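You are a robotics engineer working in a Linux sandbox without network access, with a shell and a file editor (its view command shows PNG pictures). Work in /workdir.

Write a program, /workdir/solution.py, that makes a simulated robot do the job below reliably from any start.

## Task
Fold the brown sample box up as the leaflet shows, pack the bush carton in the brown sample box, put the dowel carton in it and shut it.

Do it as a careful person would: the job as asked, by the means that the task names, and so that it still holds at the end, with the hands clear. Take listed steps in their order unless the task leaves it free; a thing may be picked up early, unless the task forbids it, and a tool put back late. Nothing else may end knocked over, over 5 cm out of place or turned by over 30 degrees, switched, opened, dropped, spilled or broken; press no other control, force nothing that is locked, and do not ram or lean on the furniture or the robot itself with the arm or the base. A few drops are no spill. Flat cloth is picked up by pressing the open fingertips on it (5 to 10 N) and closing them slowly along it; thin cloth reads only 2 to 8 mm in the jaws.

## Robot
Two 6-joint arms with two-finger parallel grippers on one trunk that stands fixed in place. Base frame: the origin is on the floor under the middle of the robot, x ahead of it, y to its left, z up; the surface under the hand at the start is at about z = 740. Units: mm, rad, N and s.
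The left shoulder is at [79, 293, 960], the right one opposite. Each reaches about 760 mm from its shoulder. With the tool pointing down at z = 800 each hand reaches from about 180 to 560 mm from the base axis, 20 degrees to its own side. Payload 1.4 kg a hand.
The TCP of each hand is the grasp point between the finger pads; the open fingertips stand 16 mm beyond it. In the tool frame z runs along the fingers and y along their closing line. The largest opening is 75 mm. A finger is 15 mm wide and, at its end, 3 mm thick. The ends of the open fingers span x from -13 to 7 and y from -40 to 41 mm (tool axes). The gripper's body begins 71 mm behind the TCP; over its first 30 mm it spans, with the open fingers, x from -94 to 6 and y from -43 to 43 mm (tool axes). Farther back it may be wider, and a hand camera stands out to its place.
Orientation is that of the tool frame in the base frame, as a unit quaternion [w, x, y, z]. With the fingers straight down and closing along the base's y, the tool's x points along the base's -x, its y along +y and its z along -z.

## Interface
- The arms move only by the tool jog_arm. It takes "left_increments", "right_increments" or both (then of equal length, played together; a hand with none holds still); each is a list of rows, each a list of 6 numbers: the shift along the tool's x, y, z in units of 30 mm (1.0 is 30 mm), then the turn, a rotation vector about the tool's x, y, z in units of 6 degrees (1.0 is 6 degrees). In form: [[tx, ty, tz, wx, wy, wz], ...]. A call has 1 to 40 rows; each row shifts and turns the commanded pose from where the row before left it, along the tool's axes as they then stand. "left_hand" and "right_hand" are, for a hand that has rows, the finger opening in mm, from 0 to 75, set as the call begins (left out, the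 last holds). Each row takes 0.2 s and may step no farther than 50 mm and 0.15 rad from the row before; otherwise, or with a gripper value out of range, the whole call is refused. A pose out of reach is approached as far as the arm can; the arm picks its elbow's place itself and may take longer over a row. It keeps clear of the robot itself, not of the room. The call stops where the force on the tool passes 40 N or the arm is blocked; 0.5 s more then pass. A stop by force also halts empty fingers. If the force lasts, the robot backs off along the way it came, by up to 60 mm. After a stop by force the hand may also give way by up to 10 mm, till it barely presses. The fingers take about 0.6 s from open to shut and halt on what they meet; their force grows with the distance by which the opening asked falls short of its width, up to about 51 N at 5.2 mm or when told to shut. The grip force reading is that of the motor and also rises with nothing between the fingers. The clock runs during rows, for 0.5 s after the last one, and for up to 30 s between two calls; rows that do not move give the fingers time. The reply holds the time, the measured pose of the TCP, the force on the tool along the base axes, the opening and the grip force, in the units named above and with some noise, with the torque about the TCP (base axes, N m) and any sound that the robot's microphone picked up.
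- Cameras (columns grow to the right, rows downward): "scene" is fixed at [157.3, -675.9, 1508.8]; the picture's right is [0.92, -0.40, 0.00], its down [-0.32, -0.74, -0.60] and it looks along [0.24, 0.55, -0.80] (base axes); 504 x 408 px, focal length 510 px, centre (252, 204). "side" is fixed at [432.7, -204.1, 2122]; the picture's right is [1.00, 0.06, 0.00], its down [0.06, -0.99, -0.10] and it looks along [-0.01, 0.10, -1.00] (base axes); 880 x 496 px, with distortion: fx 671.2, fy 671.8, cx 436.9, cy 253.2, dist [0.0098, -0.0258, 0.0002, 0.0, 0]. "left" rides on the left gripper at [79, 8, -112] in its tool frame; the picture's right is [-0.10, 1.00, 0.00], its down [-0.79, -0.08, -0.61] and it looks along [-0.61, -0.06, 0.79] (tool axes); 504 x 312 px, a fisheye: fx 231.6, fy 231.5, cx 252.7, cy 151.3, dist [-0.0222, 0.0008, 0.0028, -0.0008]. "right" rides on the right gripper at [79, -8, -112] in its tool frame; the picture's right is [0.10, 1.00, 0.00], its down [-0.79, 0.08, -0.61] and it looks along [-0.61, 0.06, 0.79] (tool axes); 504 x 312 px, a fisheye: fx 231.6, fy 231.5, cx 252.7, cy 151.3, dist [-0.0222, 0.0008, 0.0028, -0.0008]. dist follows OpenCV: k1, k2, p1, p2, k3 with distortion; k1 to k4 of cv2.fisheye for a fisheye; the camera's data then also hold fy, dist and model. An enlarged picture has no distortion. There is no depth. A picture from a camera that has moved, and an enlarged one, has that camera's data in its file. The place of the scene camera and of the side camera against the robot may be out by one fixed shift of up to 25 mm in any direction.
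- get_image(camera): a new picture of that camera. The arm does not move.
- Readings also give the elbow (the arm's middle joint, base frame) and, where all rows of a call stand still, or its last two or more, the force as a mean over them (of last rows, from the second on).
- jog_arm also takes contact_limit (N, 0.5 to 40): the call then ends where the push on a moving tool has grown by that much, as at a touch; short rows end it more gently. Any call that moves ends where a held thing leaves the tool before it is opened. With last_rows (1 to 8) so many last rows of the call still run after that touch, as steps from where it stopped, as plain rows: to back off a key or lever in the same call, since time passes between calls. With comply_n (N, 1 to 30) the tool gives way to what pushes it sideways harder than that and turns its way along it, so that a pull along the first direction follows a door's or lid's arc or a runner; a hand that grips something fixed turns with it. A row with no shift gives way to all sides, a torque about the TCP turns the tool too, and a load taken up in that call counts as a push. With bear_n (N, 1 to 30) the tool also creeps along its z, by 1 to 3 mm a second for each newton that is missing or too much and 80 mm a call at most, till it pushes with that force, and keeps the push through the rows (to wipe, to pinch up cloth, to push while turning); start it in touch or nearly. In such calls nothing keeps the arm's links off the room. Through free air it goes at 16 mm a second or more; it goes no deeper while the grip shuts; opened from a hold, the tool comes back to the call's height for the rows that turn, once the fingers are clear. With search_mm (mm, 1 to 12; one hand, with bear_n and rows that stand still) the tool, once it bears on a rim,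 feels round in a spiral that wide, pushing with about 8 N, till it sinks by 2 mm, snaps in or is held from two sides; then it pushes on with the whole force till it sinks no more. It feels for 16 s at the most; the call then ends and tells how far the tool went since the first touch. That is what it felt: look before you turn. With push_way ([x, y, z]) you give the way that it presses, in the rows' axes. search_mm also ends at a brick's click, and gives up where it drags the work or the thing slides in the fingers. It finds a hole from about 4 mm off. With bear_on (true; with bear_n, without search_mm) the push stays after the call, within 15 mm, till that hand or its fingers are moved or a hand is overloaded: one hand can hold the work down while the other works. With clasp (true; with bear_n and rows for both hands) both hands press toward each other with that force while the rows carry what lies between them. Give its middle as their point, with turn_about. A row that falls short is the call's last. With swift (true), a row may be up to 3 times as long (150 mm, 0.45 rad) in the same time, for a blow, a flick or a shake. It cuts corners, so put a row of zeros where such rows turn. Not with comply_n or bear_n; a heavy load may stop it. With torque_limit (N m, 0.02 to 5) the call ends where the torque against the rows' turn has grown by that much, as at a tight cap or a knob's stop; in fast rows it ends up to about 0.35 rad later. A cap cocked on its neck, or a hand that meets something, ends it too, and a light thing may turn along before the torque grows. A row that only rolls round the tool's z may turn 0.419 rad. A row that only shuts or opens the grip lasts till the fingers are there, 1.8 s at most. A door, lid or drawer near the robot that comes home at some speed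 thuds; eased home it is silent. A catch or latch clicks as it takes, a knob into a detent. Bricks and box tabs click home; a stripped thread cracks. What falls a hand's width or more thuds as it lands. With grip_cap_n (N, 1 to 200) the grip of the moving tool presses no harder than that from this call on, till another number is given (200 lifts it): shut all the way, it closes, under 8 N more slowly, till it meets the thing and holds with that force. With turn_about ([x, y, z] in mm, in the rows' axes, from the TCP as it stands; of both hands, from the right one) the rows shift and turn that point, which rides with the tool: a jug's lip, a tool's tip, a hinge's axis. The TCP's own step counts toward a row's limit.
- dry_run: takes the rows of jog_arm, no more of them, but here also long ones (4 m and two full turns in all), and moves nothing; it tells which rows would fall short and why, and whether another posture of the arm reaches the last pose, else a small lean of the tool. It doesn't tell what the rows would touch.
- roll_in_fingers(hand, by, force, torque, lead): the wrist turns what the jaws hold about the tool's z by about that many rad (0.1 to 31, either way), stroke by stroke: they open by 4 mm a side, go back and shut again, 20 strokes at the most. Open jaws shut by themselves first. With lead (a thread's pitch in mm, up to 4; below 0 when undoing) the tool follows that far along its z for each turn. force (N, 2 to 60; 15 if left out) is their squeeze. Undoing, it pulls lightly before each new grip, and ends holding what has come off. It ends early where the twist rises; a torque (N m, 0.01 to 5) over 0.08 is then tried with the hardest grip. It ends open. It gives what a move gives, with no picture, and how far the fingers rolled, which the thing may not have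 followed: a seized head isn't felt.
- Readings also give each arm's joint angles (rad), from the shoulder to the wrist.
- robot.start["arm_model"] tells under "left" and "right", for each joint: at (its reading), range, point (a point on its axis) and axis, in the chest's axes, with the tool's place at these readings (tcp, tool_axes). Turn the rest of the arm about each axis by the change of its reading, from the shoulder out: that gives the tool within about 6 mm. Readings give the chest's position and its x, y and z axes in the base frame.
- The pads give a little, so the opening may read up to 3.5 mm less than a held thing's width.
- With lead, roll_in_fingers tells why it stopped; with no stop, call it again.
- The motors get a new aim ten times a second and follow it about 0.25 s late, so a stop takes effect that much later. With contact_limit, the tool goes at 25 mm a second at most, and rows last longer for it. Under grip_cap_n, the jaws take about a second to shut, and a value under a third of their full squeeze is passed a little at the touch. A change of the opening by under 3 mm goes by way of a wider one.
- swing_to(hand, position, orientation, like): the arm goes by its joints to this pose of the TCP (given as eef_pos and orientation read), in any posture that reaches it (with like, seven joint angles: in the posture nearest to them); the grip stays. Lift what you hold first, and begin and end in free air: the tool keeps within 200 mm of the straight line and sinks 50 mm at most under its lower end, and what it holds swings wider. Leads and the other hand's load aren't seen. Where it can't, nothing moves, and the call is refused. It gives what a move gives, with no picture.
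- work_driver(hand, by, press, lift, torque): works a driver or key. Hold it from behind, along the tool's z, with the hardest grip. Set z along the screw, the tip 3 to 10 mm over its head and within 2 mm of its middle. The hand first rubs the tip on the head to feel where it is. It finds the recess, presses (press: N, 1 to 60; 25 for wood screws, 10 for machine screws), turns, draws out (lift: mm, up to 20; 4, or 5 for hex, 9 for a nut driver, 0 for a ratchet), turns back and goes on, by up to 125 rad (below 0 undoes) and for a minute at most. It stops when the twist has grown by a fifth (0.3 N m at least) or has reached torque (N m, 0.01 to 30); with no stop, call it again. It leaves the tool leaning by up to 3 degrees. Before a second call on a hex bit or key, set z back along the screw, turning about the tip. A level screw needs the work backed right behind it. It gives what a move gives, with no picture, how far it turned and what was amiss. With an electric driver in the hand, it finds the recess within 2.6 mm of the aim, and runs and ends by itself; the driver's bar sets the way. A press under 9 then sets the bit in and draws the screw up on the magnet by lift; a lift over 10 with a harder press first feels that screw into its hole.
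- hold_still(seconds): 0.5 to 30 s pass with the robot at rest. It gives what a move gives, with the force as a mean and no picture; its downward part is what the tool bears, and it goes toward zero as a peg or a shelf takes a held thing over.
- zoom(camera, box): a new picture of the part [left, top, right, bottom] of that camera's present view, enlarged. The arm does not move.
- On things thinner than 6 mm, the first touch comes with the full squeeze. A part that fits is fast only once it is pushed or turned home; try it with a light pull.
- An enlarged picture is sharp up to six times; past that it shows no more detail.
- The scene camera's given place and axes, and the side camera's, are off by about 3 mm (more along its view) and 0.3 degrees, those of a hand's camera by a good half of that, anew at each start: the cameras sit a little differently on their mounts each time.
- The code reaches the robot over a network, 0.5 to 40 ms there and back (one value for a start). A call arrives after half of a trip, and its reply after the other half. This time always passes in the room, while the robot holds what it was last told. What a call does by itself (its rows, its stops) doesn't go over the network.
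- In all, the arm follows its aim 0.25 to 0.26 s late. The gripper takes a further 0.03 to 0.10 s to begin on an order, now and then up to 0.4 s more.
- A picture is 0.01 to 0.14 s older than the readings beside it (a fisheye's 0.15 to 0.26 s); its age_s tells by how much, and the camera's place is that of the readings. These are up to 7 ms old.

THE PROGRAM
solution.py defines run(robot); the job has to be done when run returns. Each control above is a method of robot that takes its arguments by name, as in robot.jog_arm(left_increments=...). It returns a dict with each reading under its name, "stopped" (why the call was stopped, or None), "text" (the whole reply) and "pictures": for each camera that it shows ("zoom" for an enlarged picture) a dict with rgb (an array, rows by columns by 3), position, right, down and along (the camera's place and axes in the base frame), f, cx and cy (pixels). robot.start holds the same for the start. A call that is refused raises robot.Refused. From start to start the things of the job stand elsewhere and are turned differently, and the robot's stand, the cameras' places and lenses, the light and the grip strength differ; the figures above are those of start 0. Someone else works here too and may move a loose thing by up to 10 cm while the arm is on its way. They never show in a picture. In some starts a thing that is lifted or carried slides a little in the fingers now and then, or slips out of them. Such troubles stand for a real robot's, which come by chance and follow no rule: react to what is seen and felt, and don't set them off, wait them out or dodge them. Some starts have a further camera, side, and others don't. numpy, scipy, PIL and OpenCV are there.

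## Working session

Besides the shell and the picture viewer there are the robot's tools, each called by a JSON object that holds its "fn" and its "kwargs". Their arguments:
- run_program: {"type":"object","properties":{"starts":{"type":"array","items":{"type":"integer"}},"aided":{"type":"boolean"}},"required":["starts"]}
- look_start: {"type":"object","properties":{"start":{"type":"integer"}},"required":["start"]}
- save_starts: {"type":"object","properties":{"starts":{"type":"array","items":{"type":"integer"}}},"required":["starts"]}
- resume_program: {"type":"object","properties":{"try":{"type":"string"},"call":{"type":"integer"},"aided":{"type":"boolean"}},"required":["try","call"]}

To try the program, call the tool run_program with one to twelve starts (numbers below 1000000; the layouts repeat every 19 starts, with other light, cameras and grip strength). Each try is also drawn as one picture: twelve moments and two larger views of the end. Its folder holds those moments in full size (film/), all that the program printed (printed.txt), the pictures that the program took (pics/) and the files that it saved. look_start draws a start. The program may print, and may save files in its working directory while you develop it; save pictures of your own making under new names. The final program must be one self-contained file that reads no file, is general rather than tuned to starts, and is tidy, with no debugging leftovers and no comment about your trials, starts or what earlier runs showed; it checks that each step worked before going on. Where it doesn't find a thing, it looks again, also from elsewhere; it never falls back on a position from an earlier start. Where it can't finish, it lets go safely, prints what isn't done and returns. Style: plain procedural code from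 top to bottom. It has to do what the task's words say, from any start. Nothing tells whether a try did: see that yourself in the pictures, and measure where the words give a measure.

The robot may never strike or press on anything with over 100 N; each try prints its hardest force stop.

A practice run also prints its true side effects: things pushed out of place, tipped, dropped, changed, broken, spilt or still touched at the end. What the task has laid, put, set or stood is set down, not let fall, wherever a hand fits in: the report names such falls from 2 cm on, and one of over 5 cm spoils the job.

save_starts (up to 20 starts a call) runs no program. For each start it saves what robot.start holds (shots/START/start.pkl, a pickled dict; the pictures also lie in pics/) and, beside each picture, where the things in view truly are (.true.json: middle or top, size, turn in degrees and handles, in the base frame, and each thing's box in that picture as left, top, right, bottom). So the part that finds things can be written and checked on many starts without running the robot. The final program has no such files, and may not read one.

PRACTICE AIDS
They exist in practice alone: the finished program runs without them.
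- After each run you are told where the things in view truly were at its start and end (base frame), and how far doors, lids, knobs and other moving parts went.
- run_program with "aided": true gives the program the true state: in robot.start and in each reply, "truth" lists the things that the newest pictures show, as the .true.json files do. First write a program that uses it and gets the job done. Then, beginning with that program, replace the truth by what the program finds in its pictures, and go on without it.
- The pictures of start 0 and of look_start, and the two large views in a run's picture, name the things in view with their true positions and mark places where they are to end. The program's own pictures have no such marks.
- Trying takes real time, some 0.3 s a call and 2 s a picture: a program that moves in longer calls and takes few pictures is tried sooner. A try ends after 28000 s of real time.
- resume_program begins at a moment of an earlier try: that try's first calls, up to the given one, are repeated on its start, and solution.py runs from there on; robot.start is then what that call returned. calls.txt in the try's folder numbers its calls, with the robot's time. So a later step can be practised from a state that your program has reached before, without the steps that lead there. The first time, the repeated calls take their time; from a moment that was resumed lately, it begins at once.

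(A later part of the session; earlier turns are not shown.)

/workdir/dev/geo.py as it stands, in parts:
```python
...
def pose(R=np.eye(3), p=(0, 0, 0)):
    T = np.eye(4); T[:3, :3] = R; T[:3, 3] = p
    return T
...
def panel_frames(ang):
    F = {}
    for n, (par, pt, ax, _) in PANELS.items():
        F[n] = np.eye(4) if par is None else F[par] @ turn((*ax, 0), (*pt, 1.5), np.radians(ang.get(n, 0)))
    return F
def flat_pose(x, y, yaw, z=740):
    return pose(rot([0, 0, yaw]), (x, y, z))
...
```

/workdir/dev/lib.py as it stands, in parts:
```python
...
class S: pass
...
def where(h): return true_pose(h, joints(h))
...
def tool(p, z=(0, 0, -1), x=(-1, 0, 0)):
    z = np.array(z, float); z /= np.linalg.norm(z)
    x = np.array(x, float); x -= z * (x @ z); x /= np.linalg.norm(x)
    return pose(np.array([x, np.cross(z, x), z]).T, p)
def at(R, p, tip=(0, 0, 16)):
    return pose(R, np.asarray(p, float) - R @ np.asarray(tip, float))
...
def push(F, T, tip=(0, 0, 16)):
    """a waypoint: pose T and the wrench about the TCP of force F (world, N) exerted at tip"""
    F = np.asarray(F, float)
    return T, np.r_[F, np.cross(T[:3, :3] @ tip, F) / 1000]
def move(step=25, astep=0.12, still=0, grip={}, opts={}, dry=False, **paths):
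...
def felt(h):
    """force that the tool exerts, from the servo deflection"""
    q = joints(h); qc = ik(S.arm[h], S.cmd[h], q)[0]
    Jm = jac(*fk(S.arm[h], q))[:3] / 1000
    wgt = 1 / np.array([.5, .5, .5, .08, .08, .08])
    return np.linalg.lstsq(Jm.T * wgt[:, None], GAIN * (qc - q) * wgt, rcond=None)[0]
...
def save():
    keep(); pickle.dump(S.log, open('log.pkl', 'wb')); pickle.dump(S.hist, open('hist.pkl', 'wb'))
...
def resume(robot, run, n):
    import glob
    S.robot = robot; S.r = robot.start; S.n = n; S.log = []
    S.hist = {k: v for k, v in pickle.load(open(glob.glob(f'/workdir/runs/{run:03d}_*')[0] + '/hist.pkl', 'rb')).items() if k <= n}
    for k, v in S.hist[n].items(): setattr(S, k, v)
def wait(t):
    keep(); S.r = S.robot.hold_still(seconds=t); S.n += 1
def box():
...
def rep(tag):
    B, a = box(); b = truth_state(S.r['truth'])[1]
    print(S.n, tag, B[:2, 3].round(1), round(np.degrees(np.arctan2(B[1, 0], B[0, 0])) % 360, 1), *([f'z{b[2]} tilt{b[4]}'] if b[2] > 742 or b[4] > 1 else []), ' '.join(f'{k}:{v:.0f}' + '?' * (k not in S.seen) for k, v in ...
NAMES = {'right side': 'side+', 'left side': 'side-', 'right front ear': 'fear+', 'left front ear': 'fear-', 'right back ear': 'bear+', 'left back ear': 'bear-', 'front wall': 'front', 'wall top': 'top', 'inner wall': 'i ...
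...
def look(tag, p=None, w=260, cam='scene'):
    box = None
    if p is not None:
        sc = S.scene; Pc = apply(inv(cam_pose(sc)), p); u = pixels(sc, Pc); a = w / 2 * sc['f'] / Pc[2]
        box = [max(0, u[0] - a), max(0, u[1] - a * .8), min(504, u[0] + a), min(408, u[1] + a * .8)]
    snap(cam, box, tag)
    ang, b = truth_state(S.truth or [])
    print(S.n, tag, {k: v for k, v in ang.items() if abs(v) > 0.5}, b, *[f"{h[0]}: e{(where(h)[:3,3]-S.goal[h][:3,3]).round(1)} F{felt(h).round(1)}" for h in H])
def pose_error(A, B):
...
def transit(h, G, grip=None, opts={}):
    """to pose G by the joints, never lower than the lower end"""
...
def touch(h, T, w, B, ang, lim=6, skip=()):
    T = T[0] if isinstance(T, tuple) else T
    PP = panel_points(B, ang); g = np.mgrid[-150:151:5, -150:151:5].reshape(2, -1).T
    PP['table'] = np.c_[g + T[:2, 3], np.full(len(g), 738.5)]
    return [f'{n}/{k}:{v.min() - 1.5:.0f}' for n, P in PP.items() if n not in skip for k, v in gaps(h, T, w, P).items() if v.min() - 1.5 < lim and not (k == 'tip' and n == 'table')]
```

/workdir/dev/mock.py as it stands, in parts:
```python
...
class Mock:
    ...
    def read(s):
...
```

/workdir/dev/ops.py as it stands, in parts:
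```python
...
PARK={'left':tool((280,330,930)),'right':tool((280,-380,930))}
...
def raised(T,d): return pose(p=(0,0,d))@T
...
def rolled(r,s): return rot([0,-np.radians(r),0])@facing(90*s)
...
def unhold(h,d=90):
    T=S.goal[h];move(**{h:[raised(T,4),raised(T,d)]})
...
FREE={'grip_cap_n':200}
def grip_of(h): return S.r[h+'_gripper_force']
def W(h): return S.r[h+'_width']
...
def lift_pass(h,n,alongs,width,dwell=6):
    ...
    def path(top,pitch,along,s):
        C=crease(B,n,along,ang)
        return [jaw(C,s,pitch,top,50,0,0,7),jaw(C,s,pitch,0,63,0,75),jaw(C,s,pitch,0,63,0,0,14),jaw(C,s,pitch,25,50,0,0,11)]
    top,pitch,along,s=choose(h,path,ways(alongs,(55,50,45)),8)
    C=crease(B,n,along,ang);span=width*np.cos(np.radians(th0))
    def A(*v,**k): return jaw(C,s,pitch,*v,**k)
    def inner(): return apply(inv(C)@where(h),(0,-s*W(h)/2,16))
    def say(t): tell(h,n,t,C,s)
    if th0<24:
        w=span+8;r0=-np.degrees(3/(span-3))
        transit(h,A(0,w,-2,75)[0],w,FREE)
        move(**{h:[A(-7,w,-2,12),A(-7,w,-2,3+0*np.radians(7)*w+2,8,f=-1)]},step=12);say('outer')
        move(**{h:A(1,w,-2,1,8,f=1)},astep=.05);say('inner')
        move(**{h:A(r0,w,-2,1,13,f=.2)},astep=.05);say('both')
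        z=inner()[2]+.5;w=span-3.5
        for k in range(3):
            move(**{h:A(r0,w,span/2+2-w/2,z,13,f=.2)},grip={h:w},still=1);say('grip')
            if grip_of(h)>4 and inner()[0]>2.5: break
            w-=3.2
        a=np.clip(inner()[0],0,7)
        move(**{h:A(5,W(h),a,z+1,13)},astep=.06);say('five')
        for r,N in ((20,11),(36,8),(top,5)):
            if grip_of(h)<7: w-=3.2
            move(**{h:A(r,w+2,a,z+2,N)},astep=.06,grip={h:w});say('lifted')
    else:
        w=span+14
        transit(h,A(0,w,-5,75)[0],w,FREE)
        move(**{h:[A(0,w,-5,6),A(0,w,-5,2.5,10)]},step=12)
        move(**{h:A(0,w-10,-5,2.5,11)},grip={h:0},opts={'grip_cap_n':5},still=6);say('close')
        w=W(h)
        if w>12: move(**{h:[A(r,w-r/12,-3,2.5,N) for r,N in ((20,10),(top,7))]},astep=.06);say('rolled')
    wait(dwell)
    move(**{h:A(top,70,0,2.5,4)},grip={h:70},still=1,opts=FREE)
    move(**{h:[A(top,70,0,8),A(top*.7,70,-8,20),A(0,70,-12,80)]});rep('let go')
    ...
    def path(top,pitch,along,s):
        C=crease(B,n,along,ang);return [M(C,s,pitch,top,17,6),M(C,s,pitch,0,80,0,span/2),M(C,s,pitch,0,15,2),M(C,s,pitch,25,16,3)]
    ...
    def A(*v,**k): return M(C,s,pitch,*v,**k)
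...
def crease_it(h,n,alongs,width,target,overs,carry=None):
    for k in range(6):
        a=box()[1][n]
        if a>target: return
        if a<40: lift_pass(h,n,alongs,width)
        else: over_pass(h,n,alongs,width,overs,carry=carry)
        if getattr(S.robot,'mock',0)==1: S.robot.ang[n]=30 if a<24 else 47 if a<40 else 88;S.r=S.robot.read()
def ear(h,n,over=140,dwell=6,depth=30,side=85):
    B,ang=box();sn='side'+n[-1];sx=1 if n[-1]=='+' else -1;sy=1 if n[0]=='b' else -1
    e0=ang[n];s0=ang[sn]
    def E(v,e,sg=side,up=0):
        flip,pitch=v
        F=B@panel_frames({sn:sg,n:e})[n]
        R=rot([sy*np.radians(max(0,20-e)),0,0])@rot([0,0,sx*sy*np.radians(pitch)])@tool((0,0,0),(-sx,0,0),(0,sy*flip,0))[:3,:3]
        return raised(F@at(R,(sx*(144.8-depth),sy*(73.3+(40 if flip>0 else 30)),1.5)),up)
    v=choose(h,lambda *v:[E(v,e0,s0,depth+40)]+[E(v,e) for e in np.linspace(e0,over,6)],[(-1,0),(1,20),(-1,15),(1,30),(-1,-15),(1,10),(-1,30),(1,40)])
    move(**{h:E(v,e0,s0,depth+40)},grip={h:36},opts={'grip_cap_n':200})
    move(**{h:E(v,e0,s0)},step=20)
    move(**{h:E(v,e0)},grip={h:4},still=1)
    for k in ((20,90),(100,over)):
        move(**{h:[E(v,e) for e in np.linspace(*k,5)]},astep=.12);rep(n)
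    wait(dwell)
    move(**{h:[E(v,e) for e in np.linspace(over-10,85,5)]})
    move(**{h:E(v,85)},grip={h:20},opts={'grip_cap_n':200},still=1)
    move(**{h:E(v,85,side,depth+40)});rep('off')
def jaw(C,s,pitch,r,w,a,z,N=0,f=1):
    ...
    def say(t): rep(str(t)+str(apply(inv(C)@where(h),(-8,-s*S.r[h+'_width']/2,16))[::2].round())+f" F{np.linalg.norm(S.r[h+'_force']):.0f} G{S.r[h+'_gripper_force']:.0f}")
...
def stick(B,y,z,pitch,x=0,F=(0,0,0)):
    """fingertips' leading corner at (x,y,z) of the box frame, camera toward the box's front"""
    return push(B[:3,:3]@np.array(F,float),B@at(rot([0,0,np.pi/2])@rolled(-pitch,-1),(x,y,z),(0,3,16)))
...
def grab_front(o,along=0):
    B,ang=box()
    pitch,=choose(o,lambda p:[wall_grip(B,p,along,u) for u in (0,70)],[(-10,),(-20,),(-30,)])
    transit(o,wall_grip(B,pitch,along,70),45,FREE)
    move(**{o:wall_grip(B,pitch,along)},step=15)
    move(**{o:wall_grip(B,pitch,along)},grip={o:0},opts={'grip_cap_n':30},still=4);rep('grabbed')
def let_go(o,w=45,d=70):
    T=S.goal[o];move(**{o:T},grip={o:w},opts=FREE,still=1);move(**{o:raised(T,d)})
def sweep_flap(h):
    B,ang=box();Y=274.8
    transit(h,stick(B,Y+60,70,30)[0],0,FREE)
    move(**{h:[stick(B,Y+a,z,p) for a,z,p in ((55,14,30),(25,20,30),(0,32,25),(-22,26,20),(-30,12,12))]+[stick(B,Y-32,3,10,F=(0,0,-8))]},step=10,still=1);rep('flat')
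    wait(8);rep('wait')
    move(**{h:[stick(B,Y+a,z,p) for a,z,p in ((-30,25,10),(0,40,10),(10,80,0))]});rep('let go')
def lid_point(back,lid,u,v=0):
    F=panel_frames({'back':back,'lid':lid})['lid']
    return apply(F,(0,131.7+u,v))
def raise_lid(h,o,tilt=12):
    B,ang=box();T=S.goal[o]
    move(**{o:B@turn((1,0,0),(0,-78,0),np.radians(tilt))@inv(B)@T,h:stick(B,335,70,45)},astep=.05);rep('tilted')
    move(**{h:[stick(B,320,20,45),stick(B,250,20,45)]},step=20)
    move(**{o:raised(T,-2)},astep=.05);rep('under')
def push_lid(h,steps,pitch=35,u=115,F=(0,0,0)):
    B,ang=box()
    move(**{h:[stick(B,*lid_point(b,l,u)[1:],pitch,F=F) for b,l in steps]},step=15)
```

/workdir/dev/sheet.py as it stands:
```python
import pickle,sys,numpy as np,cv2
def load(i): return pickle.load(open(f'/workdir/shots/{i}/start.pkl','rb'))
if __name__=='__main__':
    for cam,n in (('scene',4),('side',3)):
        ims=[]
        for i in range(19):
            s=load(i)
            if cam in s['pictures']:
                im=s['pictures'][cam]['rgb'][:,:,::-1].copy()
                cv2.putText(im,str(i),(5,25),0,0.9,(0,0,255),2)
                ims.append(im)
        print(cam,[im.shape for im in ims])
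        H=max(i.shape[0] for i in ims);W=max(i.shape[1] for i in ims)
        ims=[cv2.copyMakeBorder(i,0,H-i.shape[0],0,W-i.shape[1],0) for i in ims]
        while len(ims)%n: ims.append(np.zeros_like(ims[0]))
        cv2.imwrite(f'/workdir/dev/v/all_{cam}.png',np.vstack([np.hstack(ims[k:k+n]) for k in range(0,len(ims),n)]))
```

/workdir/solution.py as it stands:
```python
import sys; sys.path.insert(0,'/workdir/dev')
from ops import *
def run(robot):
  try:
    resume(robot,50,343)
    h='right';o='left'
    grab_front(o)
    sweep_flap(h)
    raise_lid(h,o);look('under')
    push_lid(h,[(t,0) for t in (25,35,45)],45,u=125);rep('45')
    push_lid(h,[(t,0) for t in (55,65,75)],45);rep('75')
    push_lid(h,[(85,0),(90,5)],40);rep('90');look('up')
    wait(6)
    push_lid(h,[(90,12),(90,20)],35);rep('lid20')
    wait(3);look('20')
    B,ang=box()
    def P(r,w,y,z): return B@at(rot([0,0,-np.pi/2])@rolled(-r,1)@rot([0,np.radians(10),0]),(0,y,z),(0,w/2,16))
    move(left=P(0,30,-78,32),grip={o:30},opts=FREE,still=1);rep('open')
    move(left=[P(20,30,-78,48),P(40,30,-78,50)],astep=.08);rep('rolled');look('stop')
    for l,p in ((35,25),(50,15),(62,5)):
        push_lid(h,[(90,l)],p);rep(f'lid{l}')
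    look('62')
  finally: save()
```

View /workdir/dev/v/a.png

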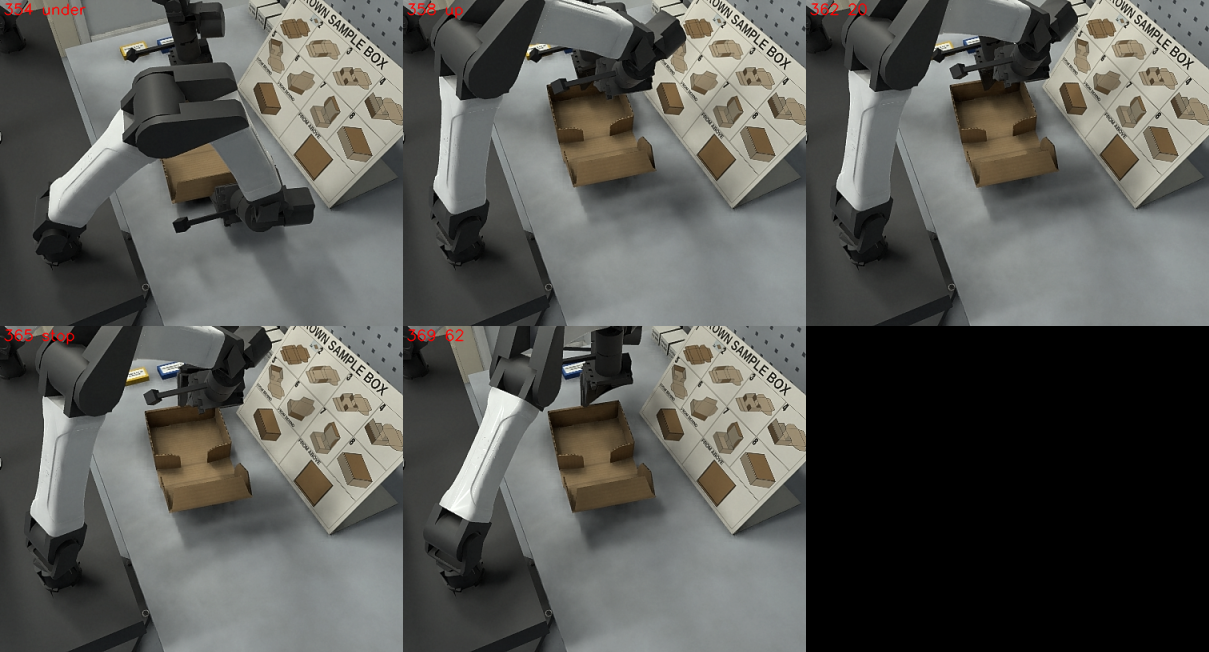

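```bash
cd /workdir
grep -E "choose|ear" runs/037_start0/printed.txt | cut -c1-140 | head -12; cd dev; python3 - <<'E'
from ops import *
B=flat_pose(395,-18,np.radians(173))
def E(n,v,e,depth,sg=85,rad=None):
    sn='side'+n[-1];sx=1 if n[-1]=='+' else -1;sy=1 if n[0]=='b' else -1
    flip,pitch=v
    F=B@panel_frames({sn:sg,n:e})[n]
    R=rot([sy*np.radians(max(0,20-e)),0,0])@rot([0,0,sx*sy*np.radians(pitch)])@tool((0,0,0),(-sx,0,0),(0,sy*flip,0))[:3,:3]
    return F@at(R,(sx*(144.8-depth),sy*(73.3+rad),1.5))
for n in ('bear+','bear-'):
  for v,rad in (((-1,0),30),((-1,0),42),((1,20),40),((1,20),46)):
    for depth in (30,20):
      print(n,v,rad,depth,[(e,touch('right',E(n,v,e,depth,85,rad),4,B,{'side+':85,'side-':85,n:e},1,(n,))) for e in (140,156)])
E
```

```text
choose right ((np.float64(19.655888000819346), 'other'), (-1, 15))
112 pinch [396.  -17.9] 172.5 side+:82 side-:82 bear+:5 w 0.0 12.3
113 bear+ [394.  -18.3] 171.8 side+:85 side-:82 bear+:89 w 0.0 2.9
114 bear+ [394.  -18.3] 171.8 side+:84 side-:82 bear+:139 w 0.0 2.9
118 off [394.2 -18.3] 171.7 side+:83 side-:82 bear+:81 w 0.0 19.8
choose right ((np.float64(28.350762556107142), 'other'), (1, 20))
121 pinch [398.1 -19.7] 172.8 side+:83 side-:82 bear+:81 bear-:20 w 0.0 2.9
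122 bear- [398.  -19.7] 172.6 z744.0 tilt0 side+:83 side-:85 bear+:81 bear-:90 front:-2 w 0.0 2.7
123 bear- [398.  -19.7] 172.6 z743.0 tilt1 side+:83 side-:85 bear+:81 bear-:140 front:-4 inner:2 w 0.0 2.7
127 off [398.  -19.7] 172.6 side+:83 side-:83 bear+:81 bear-:82 w 0.0 19.8
choose left ((np.float64(79.59731310252323), 'body'), (-1, 0))
133 pinch [398.2 -19.9] 172.5 side+:83 side-:83? fear+:2 bear+:81 bear-:82 w 15.3 0.0
bear+ (-1, 0) 30 30 [(140, []), (156, ['side+/root:-4', 'side+/tip:-3'])]
bear+ (-1, 0) 30 20 [(140, []), (156, ['side+/tip:-2'])]
bear+ (-1, 0) 42 30 [(140, []), (156, ['side+/root:-1', 'side+/tip:1'])]
bear+ (-1, 0) 42 20 [(140, []), (156, [])]
bear+ (1, 20) 40 30 [(140, []), (156, ['side+/tip:-3'])]
bear+ (1, 20) 40 20 [(140, []), (156, ['side+/tip:-0'])]
bear+ (1, 20) 46 30 [(140, []), (156, ['side+/tip:-1'])]
bear+ (1, 20) 46 20 [(140, []), (156, [])]
bear- (-1, 0) 30 30 [(140, []), (156, ['side-/root:-4', 'side-/tip:-3'])]
bear- (-1, 0) 30 20 [(140, []), (156, ['side-/tip:-2'])]
bear- (-1, 0) 42 30 [(140, []), (156, ['side-/root:-1'])]
bear- (-1, 0) 42 20 [(140, []), (156, [])]
bear- (1, 20) 40 30 [(140, []), (156, ['side-/tip:-3'])]
bear- (1, 20) 40 20 [(140, []), (156, ['side-/tip:-0'])]
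bear- (1, 20) 46 30 [(140, []), (156, ['side-/tip:-1'])]
bear- (1, 20) 46 20 [(140, []), (156, [])]
```

```bash
cd /workdir/dev; python3 - <<'E'
s=open('ops.py').read()
s=s.replace("def ear(h,n,over=140,dwell=6,depth=30,side=85):","def ear(h,n,over=140,dwell=7,depth=24,side=85):")
s=s.replace("(40 if flip>0 else 30)","(45 if flip>0 else 42)")
s=s.replace("    move(**{h:E(v,e0,s0,depth+40)},grip={h:36},opts={'grip_cap_n':200})","    transit(h,E(v,e0,s0,depth+40),36,FREE)")
s=s.replace("""    for k in ((20,90),(100,over)):
        move(**{h:[E(v,e) for e in np.linspace(*k,5)]},astep=.12);rep(n)""","""    move(**{h:[E(v,e) for e in np.linspace(e0+10,over,10)]},astep=.12);rep(n)""")
s=s.replace("np.linspace(over-10,85,5)]})\n    move(**{h:E(v,85)}","np.linspace(over-10,rest,5)]})\n    move(**{h:E(v,rest)}").replace("move(**{h:E(v,85,side,depth+40)})","move(**{h:E(v,rest,side,depth+40)})")
s=s.replace("    e0=ang[n];s0=ang[sn]\n","    e0=ang[n];s0=ang[sn];rest=.63*(over-10)+2\n")
open('ops.py','w').write(s)
s=open('lib.py').read()
s=s.replace("for k, v in a.items() if abs(v) > 1.5)","for k, v in a.items() if abs(v - S.var.setdefault('told', {}).get(k, 0)) > .9 and not S.var['told'].update({k: v}))")
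s=s.replace("{k: v for k, v in ang.items() if abs(v) > 0.5}, b, *[f\"{h[0]}: e{(where(h)[:3,3]-S.goal[h][:3,3]).round(1)} F{felt(h).round(1)}\" for h in H])","'picture')")
open('lib.py','w').write(s)
s=open('../solution.py').read()
s=s.replace("resume(robot,50,343)","resume(robot,52,350)").replace("    grab_front(o)\n    sweep_flap(h)\n","    ear(h,'bear+',154,side=89);ear(h,'bear-',154,side=89)\n    transit(h,stick(box()[0],335,90,45)[0],0)\n")
open('../solution.py','w').write(s)
E
python3 mock.py "(410,2.4,170.3)" "{'flap':104}" 2>&1| grep -v -E "^[0-9]+ " | tail
```

```text
choose right ((-9, 'other'), (-1, -15))
  CLEAR 354 19 ('body', 'body', 11) 20
  CLEAR 356 19 ('body', 'body', 4) 10
choose right ((-52, 'other'), (1, 10))
  CLEAR 359 28 ('wrist', 'wrist', 1) 5
  CLEAR 362 -24 ('motor', 'camera', 19) 20
  CLEAR 364 -19 ('motor', 'camera', 0) 10
  CLEAR 365 29 ('wrist', 'wrist', 1) 2
  CLEAR 366 31 ('wrist', 'wrist', 0) 3
mock done
```

```bash
cd /workdir/dev; python3 - <<'E'
s=open('../solution.py').read()
s=s.replace("    ear(h,'bear+',154,side=89);ear(h,'bear-',154,side=89)\n","""    let_go(o);B,ang=box();D=B@at(rot([0,0,-np.pi/2])@rolled(-40,1),(0,-75,57))
    move(left=raised(D,30),grip={o:0});move(left=push((0,0,-12),D),step=10);rep('top')
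    ear(h,'bear+',154,side=89);ear(h,'bear-',154,side=89)
    unhold(o)
""").replace("    raise_lid(h,o)","    grab_front(o);raise_lid(h,o)")
open('../solution.py','w').write(s)
s=open('ops.py').read()
s=s.replace("opts={'grip_cap_n':30},still=4);rep('grabbed')","opts={'grip_cap_n':20},still=4);rep('grabbed')")
open('ops.py','w').write(s)
E
python3 mock.py "(410,2.4,170.3)" "{'flap':104}" 2>&1| grep -v -E "^[0-9]+ " | tail
```

```text
choose right ((25, 'other'), (-1, 0))
choose right ((-4, 'other'), (1, 10))
  CLEAR 366 24 ('body', 'camera', 19) 20
  CLEAR 368 30 ('body', 'camera', 0) 10
choose left ((116, 'joint3'), (-10,))
mock done
```

{"fn": "resume_program", "kwargs": {"try": "052_start0", "call": 350, "aided": true}}

```text
start 0: the program ran to its end; ended at 911 s after 44 calls; force stops 0; side effects: sample box front is still touched; sample box lid is still touched; picture: runs/053_start0/film.png
truly, at the start (base frame, mm): brown sample box middle [389.0, -144.0, 741.0], turned -175.0 degrees; bush carton middle [468.0, 199.0, 748.0], turned 18.0 degrees; brown sample box inside top [389.0, -146.0, 743.0], turned -175.0 degrees; dowel carton middle [366.0, 298.0, 748.0], turned -1.0 degrees; brown sample box inner wall middle [376.0, 21.0, 741.0], turned to -0.0 degrees (shut 90.0, open 0.0); brown sample box wall top middle [378.0, -10.0, 741.0], turned to -0.0 degrees (shut 90.0, open 0.0); brown sample box right side middle [270.0, -154.0, 741.0], turned to -0.0 degrees (shut 90.0, open 0.0); brown sample box right front ear middle [262.0, -52.0, 741.0], turned to -0.0 degrees (shut 90.0, open 0.0); brown sample box front wall middle [381.0, -40.0, 741.0], turned to -0.0 degrees (shut 90.0, open 0.0); brown sample box right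 back ear middle [279.0, -256.0, 741.0], turned to 0.0 degrees (shut 90.0, open 0.0); brown sample box left front ear middle [499.0, -32.0, 741.0], turned to -0.0 degrees (shut 90.0, open 0.0); brown sample box back wall middle [398.0, -248.0, 741.0], turned to -0.0 degrees (shut 90.0, open 0.0); brown sample box left side middle [508.0, -135.0, 741.0], turned to -0.0 degrees (shut 90.0, open 0.0); brown sample box right lid wing middle [298.0, -359.0, 741.0], turned to 0.0 degrees (shut 90.0, open 0.0); brown sample box lid middle [406.0, -347.0, 741.0], turned to 0.0 degrees (shut 90.0, open 0.0); brown sample box left back ear middle [516.0, -237.0, 741.0], turned to 0.0 degrees (shut 90.0, open 0.0)
truly, at the end (base frame, mm): brown sample box middle [408.0, 8.0, 741.0], turned 171.0 degrees; bush carton middle [482.0, 285.0, 748.0], turned -1.0 degrees; brown sample box inside top [407.0, 6.0, 743.0], turned 171.0 degrees; dowel carton middle [366.0, 298.0, 748.0], turned -1.0 degrees; brown sample box wall top middle [419.0, 80.0, 797.0], turned to 76.9 degrees (shut 90.0, open 0.0); brown sample box inner wall middle [418.0, 77.0, 771.0], turned to 102.1 degrees (shut 90.0, open 0.0); brown sample box front wall middle [419.0, 84.0, 769.0], turned to 89.6 degrees (shut 90.0, open 0.0); brown sample box lid flap middle [416.0, 61.0, 848.0], turned to 102.8 degrees (shut 90.0, open 0.0); brown sample box lid middle [405.0, -7.0, 834.0], turned to 58.5 degrees (shut 90.0, open 0.0); brown sample box left lid wing middle [494.0, -7.0, 817.0], turned to 89.2 degrees (shut 90.0, open 0.0); brown sample box right lid wing middle [321.0, 20.0, 817.0], turned to 87.5 degrees (shut 90.0, open 0.0); brown sample box right side middle [317.0, 22.0, 769.0], turned to 88.7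 degrees (shut 90.0, open 0.0); brown sample box left side middle [499.0, -6.0, 769.0], turned to 88.7 degrees (shut 90.0, open 0.0); brown sample box back wall middle [396.0, -68.0, 769.0], turned to 90.4 degrees (shut 90.0, open 0.0); brown sample box left back ear middle [458.0, -74.0, 770.0], turned to 90.0 degrees (shut 90.0, open 0.0); brown sample box right back ear middle [334.0, -55.0, 770.0], turned to 90.0 degrees (shut 90.0, open 0.0)
truly, parts that move: brown sample box inner wall turns from 90 (shut) to 0 (open) degrees: -0 at the start, -0 to 102.2 on the way, 102.1 at the end; brown sample box wall top turns from 90 (shut) to 0 (open) degrees: -0 at the start, -0 to 80.7 on the way, 76.9 at the end; brown sample box right side turns from 90 (shut) to 0 (open) degrees: -0 at the start, -0 to 88.8 on the way, 88.7 at the end; brown sample box right front ear turns from 90 (shut) to 0 (open) degrees: -0 at the start, -0 to -0 on the way, -0 at the end; brown sample box front wall turns from 90 (shut) to 0 (open) degrees: -0 at the start, -0 to 90.4 on the way, 89.6 at the end; brown sample box right back ear turns from 90 (shut) to 0 (open) degrees: 0 at the start, 0 to 145.2 on the way, 90 at the end; brown sample box left front ear turns from 90 (shut) to 0 (open) degrees: -0 at the start, -0 to 90 on the way, 89.6 at the end; brown sample box back wall turns from 90 (shut) to 0 (open) degrees: -0 at the start, -0.1 to 90.5 on the way, 90.4 at the end
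354 top [410.    2.4] 170.2 side+:89 side-:89 fear+:90? fear-:90 bear+:80 bear-:81 front:90 top:79 inner:100 wing+:88 wing-:89 flap:103 w 0.0 0.0
choose right ((25, 'other'), (-1, 0))
358 bear+ [403.8   7. ] 174.4 bear+:145 w 0.0 4.2
362 off [401.6   8.7] 174.5 bear+:87 w 0.0 20.0
choose right ((-12, 'other'), (1, 10))
366 bear- [404.2   8.7] 173.9 bear-:151 w 0.0 4.2
370 off [404.2   9. ] 173.7 bear-:90 w 0.0 20.0
choose left ((119, 'joint3'), (-10,))
375 grabbed [405.2   1. ] 173.0 inner:102 w 9.0 0.0
376 tilted [406.    2.8] 173.1 z756.0 tilt11  w 9.0 0.0
378 under [406.   4.] 173.1 lid:5 w 9.0 0.0
379 under picture
380 45 [406.   2.] 173.1 z744.0 tilt2 lid:12 w 9.0 0.0
381 75 [406.    4.2] 173.3 z743.0 tilt1 back:63 w 9.0 0.0
382 90 [406.    4.2] 173.3 bear+:89 back:84 lid:10 w 9.0 0.0
383 up picture
385 lid20 [406.    4.2] 173.3 bear+:90 top:78 back:90 lid:16 w 9.0 0.0
387 20 picture
388 open [407.4   7.2] 171.5 top:77 lid:14 w 30.2 0.0
389 rolled [407.6   7.2] 171.3  w 30.2 0.0
390 stop picture
391 lid35 [407.6   7.8] 171.3 lid:31 w 30.2 0.0
392 lid50 [407.6   8. ] 171.3 lid:46 w 30.2 0.0
393 lid62 [407.6   8. ] 171.3 lid:59 w 30.0 0.0
394 62 picture
```

```bash
cd /workdir/dev; cat > ../solution.py <<'E'
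import sys; sys.path.insert(0,'/workdir/dev')
from ops import *
def run(robot):
  try:
    resume(robot,53,394)
    h='right';o='left'
    B,ang=box()
    move(left=B@pose(p=(0,-60,25))@inv(B)@S.goal[o]);rep('left away')
    for l,p in ((68,0),(75,0),(82,0),(90,0)):
        push_lid(h,[(90,l)],p);rep(f'lid{l}')
    look('90')
    for N in (5,12):
        push_lid(h,[(90,90)],0,F=(0,0,-N));rep(f'N{N}')
    wait(8);rep('wait')
    for l in (88,84,75,60):
        push_lid(h,[(90,l)],0);rep(f'back{l}')
    look('60')
  finally: save()
E
python3 mock.py "(408,8,171.3)" "{'flap':104}" 2>&1| grep -v -E "^[0-9]+ " | tail
```

```text
mock done
```

{"fn": "resume_program", "kwargs": {"try": "053_start0", "call": 394, "aided": true}}

```text
start 0: the program ran to its end; ended at 931 s after 14 calls; force stops 0; side effects: sample box lid is still touched; picture: runs/054_start0/film.png
truly, at the start (base frame, mm): brown sample box middle [389.0, -144.0, 741.0], turned -175.0 degrees; bush carton middle [468.0, 199.0, 748.0], turned 18.0 degrees; brown sample box inside top [389.0, -146.0, 743.0], turned -175.0 degrees; dowel carton middle [366.0, 298.0, 748.0], turned -1.0 degrees; brown sample box inner wall middle [376.0, 21.0, 741.0], turned to -0.0 degrees (shut 90.0, open 0.0); brown sample box wall top middle [378.0, -10.0, 741.0], turned to -0.0 degrees (shut 90.0, open 0.0); brown sample box right side middle [270.0, -154.0, 741.0], turned to -0.0 degrees (shut 90.0, open 0.0); brown sample box right front ear middle [262.0, -52.0, 741.0], turned to -0.0 degrees (shut 90.0, open 0.0); brown sample box front wall middle [381.0, -40.0, 741.0], turned to -0.0 degrees (shut 90.0, open 0.0); brown sample box right back ear middle [279.0, -256.0, 741.0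], turned to 0.0 degrees (shut 90.0, open 0.0); brown sample box left front ear middle [499.0, -32.0, 741.0], turned to -0.0 degrees (shut 90.0, open 0.0); brown sample box back wall middle [398.0, -248.0, 741.0], turned to -0.0 degrees (shut 90.0, open 0.0); brown sample box left side middle [508.0, -135.0, 741.0], turned to -0.0 degrees (shut 90.0, open 0.0); brown sample box right lid wing middle [298.0, -359.0, 741.0], turned to 0.0 degrees (shut 90.0, open 0.0); brown sample box lid middle [406.0, -347.0, 741.0], turned to 0.0 degrees (shut 90.0, open 0.0); brown sample box left back ear middle [516.0, -237.0, 741.0], turned to 0.0 degrees (shut 90.0, open 0.0)
truly, at the end (base frame, mm): brown sample box middle [407.0, 9.0, 741.0], turned 171.0 degrees; bush carton middle [482.0, 285.0, 748.0], turned -1.0 degrees; brown sample box inside top [406.0, 8.0, 743.0], turned 171.0 degrees; dowel carton middle [366.0, 298.0, 748.0], turned -1.0 degrees; brown sample box lid flap middle [415.0, 61.0, 839.0], turned to 102.6 degrees (shut 90.0, open 0.0); brown sample box lid middle [404.0, -8.0, 829.0], turned to 68.3 degrees (shut 90.0, open 0.0); brown sample box wall top middle [418.0, 82.0, 797.0], turned to 76.9 degrees (shut 90.0, open 0.0); brown sample box front wall middle [418.0, 85.0, 769.0], turned to 89.6 degrees (shut 90.0, open 0.0); brown sample box inner wall middle [417.0, 78.0, 771.0], turned to 102.1 degrees (shut 90.0, open 0.0); brown sample box right lid wing middle [319.0, 18.0, 811.0], turned to 87.8 degrees (shut 90.0, open 0.0); brown sample box left lid wing middle [492.0, -9.0, 811.0], turned to 89.2 degrees (shut 90.0, open 0.0); brown sample box right front ear middle [356.0, 92.0, 769.0], turned to 89.6 degrees (shut 90.0, open 0.0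); brown sample box right side middle [316.0, 24.0, 769.0], turned to 89.6 degrees (shut 90.0, open 0.0); brown sample box left side middle [497.0, -5.0, 769.0], turned to 89.6 degrees (shut 90.0, open 0.0); brown sample box back wall middle [394.0, -69.0, 769.0], turned to 84.8 degrees (shut 90.0, open 0.0); brown sample box right back ear middle [334.0, -54.0, 769.0], turned to 89.3 degrees (shut 90.0, open 0.0)
truly, parts that move: brown sample box inner wall turns from 90 (shut) to 0 (open) degrees: -0 at the start, -0 to 102.2 on the way, 102.1 at the end; brown sample box wall top turns from 90 (shut) to 0 (open) degrees: -0 at the start, -0 to 80.5 on the way, 76.9 at the end; brown sample box right side turns from 90 (shut) to 0 (open) degrees: -0 at the start, -0 to 89.6 on the way, 89.6 at the end; brown sample box right front ear turns from 90 (shut) to 0 (open) degrees: -0 at the start, -0 to 90 on the way, 89.6 at the end; brown sample box front wall turns from 90 (shut) to 0 (open) degrees: -0 at the start, -0 to 90.4 on the way, 89.6 at the end; brown sample box right back ear turns from 90 (shut) to 0 (open) degrees: 0 at the start, 0 to 145.2 on the way, 89.3 at the end; brown sample box left front ear turns from 90 (shut) to 0 (open) degrees: -0 at the start, -0 to 90 on the way, 89.6 at the end; brown sample box back wall turns from 90 (shut) to 0 (open) degrees: -0 at the start, -0 to 90.5 on the way, 84.8 at the end
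395 left away [407.6   8. ] 171.3  w 30.0 0.0
396 lid68 [407.8   9. ] 171.1 lid:66 w 30.0 0.0
397 lid75 [407.8   9.2] 171.1 lid:72 w 30.0 0.0
398 lid82 [407.8   9.2] 171.1 lid:78 w 30.0 0.0
399 lid90 [407.8   9.2] 171.1 lid:86 w 30.0 0.0
400 90 picture
401 N5 [407.8   9.2] 171.1 lid:93 w 30.0 0.0
402 N12 [407.8   9. ] 171.1  w 30.0 0.0
403 wait [407.8   9. ] 171.1  w 30.0 0.0
404 back88 [407.    9.2] 171.1 back:90 lid:90 w 30.0 0.0
405 back84 [406.8   9.2] 171.1 back:88 lid:89 w 30.0 0.0
406 back75 [406.6   9.2] 171.3 back:87 lid:82 w 30.0 0.0
407 back60 [406.6   9.4] 171.1 back:85 lid:68 w 30.0 0.0
408 60 picture
```

```bash
cd /workdir
cd dev; python3 - <<'E'
s=open('ops.py').read()
a=s.index("        move(**{h:[A(-7,w,-2,12)");b=s.index("    else:\n        w=span+14")
s=s[:a]+'''        move(**{h:[A(r0,w,-2,8),A(r0,w,-2,1,13,f=.2)]},step=15);say('both')
        z=inner()[2]+.5;w=span-2
        for k in range(4):
            move(**{h:A(r0,w,span/2+1-w/2,z,13,f=.2)},grip={h:w},still=1);say('grip')
            if grip_of(h)>3 and inner()[0]>.5: break
            w-=3.2
        a=np.clip(inner()[0],0,7)
        move(**{h:A(4,W(h),a,z+1,16)},astep=.06);say('four')
        for r,N,g in ((11,16,99),(22,14,11),(37,11,8),(top,8,6)):
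            if grip_of(h)<g: w-=3.2;a+=1
            move(**{h:A(r,w+2,a,z+2,N)},astep=.06,grip={h:w});say('lifted')
'''+s[b:]
a=s.index("def sweep_flap");b=s.index("def lid_point")
s=s[:a]+'''def sweep_flap(h):
    B,ang=box();Y=274.8
    transit(h,stick(B,Y+60,70,30)[0],0,FREE)
    move(**{h:[stick(B,Y+a,z,p) for a,z,p in ((55,14,35),(25,22,35),(0,34,25),(-2,34,25))]},step=10,still=1);rep('swept')
    wait(7);rep('wait')
    move(**{h:[stick(B,Y+a,z,p) for a,z,p in ((40,30,35),(60,70,45))]});rep('let go')
'''+s[b:]
open('ops.py','w').write(s)
E
cat > ../solution.py <<'E'
import sys; sys.path.insert(0,'/workdir/dev')
from ops import *
def run(robot):
  try:
    resume(robot,46,202)
    move(left=raised(S.goal['left'],60));unhold('right')
    h='right';o='left'
    B,ang=box();D=B@at(rot([0,0,-np.pi/2])@rolled(-40,1),(0,-75,57))
    move(left=raised(D,30),grip={o:0});move(left=push((0,0,-14),D),step=10);rep('top')
    ear(h,'bear+',156,side=89);ear(h,'bear-',154,side=89)
    unhold(o);move(left=PARK['left'])
    crease_it(h,'flap',(0,35,-35),46.7,23,(60,55))
    crease_it(h,'wing-',(-220,-205,-235),47.2,80,(65,60,55))
    crease_it(h,'wing+',(220,205,235),47.2,80,(65,60,55))
    grab_front(o)
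    sweep_flap(h)
    raise_lid(h,o)
    push_lid(h,[(t,0) for t in (25,35,45)],45,u=125);rep('45')
    push_lid(h,[(t,0) for t in (55,65,75)],45);rep('75')
    push_lid(h,[(85,0),(90,5)],40);rep('90')
    push_lid(h,[(90,12),(90,18)],35);rep('lid18');look('18')
  finally: save()
E
python3 mock.py "(395,-18,172.9)" 2>&1| grep -v -E "^[0-9]+ " | tail -20
```

```text
  JOINT 203 left [0.58 1.06 0.94 1.49 1.39 0.32]
choose right ((25, 'other'), (-1, 0))
choose right ((-4, 'other'), (1, 10))
  CLEAR 218 24 ('body', 'camera', 19) 20
  CLEAR 220 30 ('body', 'camera', 0) 10
choose right ((53, 'body'), (55, 0, 0, -1))
choose right ((13, 'body'), (55, 0, -220, 1))
  JOINT 249 right [ 0.09  0.91  2.69 -1.47  1.72  1.72]
choose right ((13, 'body'), (55, 0, -220, 1))
choose right ((12, 'body'), (65, -15, -220, -1))
choose right ((10, 'body'), (55, -15, 220, 1))
choose right ((10, 'body'), (55, -15, 220, 1))
choose right ((12, 'joint3'), (60, -15, 220, -1))
  BODY 287 right 199
choose left ((117, 'joint3'), (-10,))
mock done
```

{"fn": "resume_program", "kwargs": {"try": "046_start0", "call": 202, "aided": true}}

```text
start 0: the program ran to its end; ended at 758 s after 126 calls; force stops 0; side effects: sample box front is still touched; sample box inner is still touched; sample box lid is still touched; picture: runs/055_start0/film.png
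truly, at the start (base frame, mm): brown sample box middle [389.0, -144.0, 741.0], turned -175.0 degrees; bush carton middle [468.0, 199.0, 748.0], turned 18.0 degrees; brown sample box inside top [389.0, -146.0, 743.0], turned -175.0 degrees; dowel carton middle [366.0, 298.0, 748.0], turned -1.0 degrees; brown sample box inner wall middle [376.0, 21.0, 741.0], turned to -0.0 degrees (shut 90.0, open 0.0); brown sample box wall top middle [378.0, -10.0, 741.0], turned to -0.0 degrees (shut 90.0, open 0.0); brown sample box right side middle [270.0, -154.0, 741.0], turned to -0.0 degrees (shut 90.0, open 0.0); brown sample box right front ear middle [262.0, -52.0, 741.0], turned to -0.0 degrees (shut 90.0, open 0.0); brown sample box front wall middle [381.0, -40.0, 741.0], turned to -0.0 degrees (shut 90.0, open 0.0); brown sample box right back ear middle [279.0, -256.0, 741.0], turned to 0.0 degrees (shut 90.0, open 0.0); brown sample box left front ear middle [499.0, -32.0, 741.0], turned to -0.0 degrees (shut 90.0, open 0.0); brown sample box back wall middle [398.0, -248.0, 741.0], turned to -0.0 degrees (shut 90.0, open 0.0); brown sample box left side middle [508.0, -135.0, 741.0], turned to -0.0 degrees (shut 90.0, open 0.0); brown sample box right lid wing middle [298.0, -359.0, 741.0], turned to 0.0 degrees (shut 90.0, open 0.0); brown sample box lid middle [406.0, -347.0, 741.0], turned to 0.0 degrees (shut 90.0, open 0.0); brown sample box left back ear middle [516.0, -237.0, 741.0], turned to 0.0 degrees (shut 90.0, open 0.0)
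truly, at the end (base frame, mm): brown sample box middle [400.0, -20.0, 742.0], turned 172.0 degrees; bush carton middle [482.0, 285.0, 748.0], turned -1.0 degrees; brown sample box inside top [400.0, -22.0, 743.0], turned 172.0 degrees; dowel carton middle [366.0, 298.0, 748.0], turned -1.0 degrees; brown sample box wall top middle [410.0, 53.0, 797.0], turned to 78.9 degrees (shut 90.0, open 0.0); brown sample box inner wall middle [410.0, 50.0, 771.0], turned to 101.4 degrees (shut 90.0, open 0.0); brown sample box front wall middle [410.0, 56.0, 769.0], turned to 90.0 degrees (shut 90.0, open 0.0); brown sample box lid middle [393.0, -77.0, 866.0], turned to 14.7 degrees (shut 90.0, open 0.0); brown sample box lid flap middle [397.0, -45.0, 954.0], turned to 20.0 degrees (shut 90.0, open 0.0); brown sample box right lid wing middle [308.0, -44.0, 864.0], turned to 86.7 degrees (shut 90.0, open 0.0); brown sample box left lid wing middle [483.0, -68.0, 864.0], turned to 84.9 degrees (shut 90.0, open 0.0); brown sample box right side middle [309.0, -8.0, 769.0], turned to 88.8 degrees (shut 90.0, open 0.0); brown sample box left side middle [491.0, -32.0, 769.0], turned to 88.8 degrees (shut 90.0, open 0.0); brown sample box back wall middle [390.0, -96.0, 769.0], turned to 90.5 degrees (shut 90.0, open 0.0); brown sample box right back ear middle [328.0, -84.0, 770.0], turned to 90.1 degrees (shut 90.0, open 0.0); brown sample box left back ear middle [453.0, -101.0, 770.0], turned to 90.1 degrees (shut 90.0, open 0.0)
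truly, parts that move: brown sample box inner wall turns from 90 (shut) to 0 (open) degrees: -0 at the start, -0 to 101.4 on the way, 101.4 at the end; brown sample box wall top turns from 90 (shut) to 0 (open) degrees: -0 at the start, -0 to 81.2 on the way, 78.9 at the end; brown sample box right side turns from 90 (shut) to 0 (open) degrees: -0 at the start, -0 to 89 on the way, 88.8 at the end; brown sample box right front ear turns from 90 (shut) to 0 (open) degrees: -0 at the start, -0 to -0 on the way, -0 at the end; brown sample box front wall turns from 90 (shut) to 0 (open) degrees: -0 at the start, -0 to 90.4 on the way, 90 at the end; brown sample box right back ear turns from 90 (shut) to 0 (open) degrees: 0 at the start, 0 to 147.8 on the way, 90.1 at the end; brown sample box left front ear turns from 90 (shut) to 0 (open) degrees: -0 at the start, -0 to -0 on the way, -0 at the end; brown sample box back wall turns from 90 (shut) to 0 (open) degrees: -0 at the start, -3.4 to 90.5 on the way, 90.5 at the end
6 F 14 th 24.8
288 lifted in [2.1 2.5] out [37.3 28.3] roll 36.2 w 43.6 G 10.0 F 12 th 39.9
   [289] ['the right forearm leant on something, up to 5 N']
289 lifted in [2. 3.] out [26.4 36.4] roll 53.9 w 41.3 G 0.2 F 8 th 21.9
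   [291] ['the right forearm leant on something, up to 5 N']
292 let go [400.2 -22. ] 173.7 wing+:22 wing-:85 w 0.0 70.2
choose right ((10, 'joint3'), (55, -15, 235, 1))
294 both in [-2.3  4.2] out [49.6  1. ] roll -3.6 w 52.0 G 0.0 F 19 th 21.9
   [295] ['stopped in row 2 (right hand): the held thing left the tool; the commanded pose is now the measured one']
STOP 295 stopped in row 2 (right hand): the held thing left the tool; the commanded pose is now the measured one
295 grip in [0.  9.1] out [42.1  5.7] roll -4.6 w 42.2 G 0.1 F 1 th 22.0
296 grip in [3.2 5.2] out [41.8  2. ] roll -4.8 w 38.7 G 2.4 F 12 th 20.9
297 grip in [3.5 5.2] out [41.8  2. ] roll -4.8 w 38.4 G 13.6 F 12 th 20.9
298 four in [2.8 5.3] out [41.2  7.3] roll 3.0 w 38.4 G 12.7 F 14 th 28.7
299 lifted in [2.9 6.8] out [38.4 13. ] roll 9.9 w 36.0 G 19.9 F 16 th 37.0
300 lifted in [1.1 7.6] out [34.6 20.3] roll 20.7 w 35.8 G 18.4 F 17 th 48.2
301 lifted in [-1.1  7.7] out [27.6 28.4] roll 35.8 w 35.4 G 17.1 F 14 th 63.5
302 lifted in [-3.8  8.2] out [16.9 36. ] roll 53.4 w 34.7 G 13.6 F 12 th 81.7
305 let go [399.4 -23. ] 172.9 wing+:46 w 0.0 69.5
choose right ((7, 'joint3'), (60, -15, 220, -1))
308 pinch in [-5.1 14. ] out [18.  14.6] roll 1.3 w 23.1 G 2.4 F 3 th 52.9
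   [309] ['the right forearm leant on something, up to 13 N', 'stopped in row 14 (right hand): the arm was blocked; the commanded pose is now the measured one']
STOP 309 stopped in row 14 (right hand): the arm was blocked; the commanded pose is now the measured one
309 over in [-18.1  11. ] out [-16.7  13.3] roll 59.6 w 2.6 G 17.3 F 1 th 148.2
313 let go [400.2 -26.2] 172.9 wing+:87 flap:12 w 0.0 44.5
choose left ((112, 'joint3'), (-10,))
316 grabbed [400.  -26.9] 172.9 inner:99 w 9.0 44.5
318 swept [403.8 -15.2] 173.5 flap:34 w 9.1 0.0
319 wait [403.8 -15. ] 173.6  w 9.1 0.0
320 let go [403.  -18.4] 173.4 flap:21 w 9.0 0.0
321 tilted [399.1 -22.9] 172.4 z756.0 tilt11 top:80 inner:101 back:-2 w 9.0 0.0
323 under [401.6 -17.2] 172.8 back:9 lid:9 flap:32 w 9.0 0.0
324 45 [400.4 -20. ] 172.3 back:32 lid:14 flap:21 w 9.0 0.0
325 75 [400.4 -20. ] 172.3 back:65 lid:11 w 9.0 0.0
326 90 [400.2 -20. ] 172.5 bear+:89 back:85 lid:10 w 9.0 0.0
327 lid18 [400.2 -20. ] 172.5 back:90 lid:15 w 9.0 0.0
328 18 picture
```

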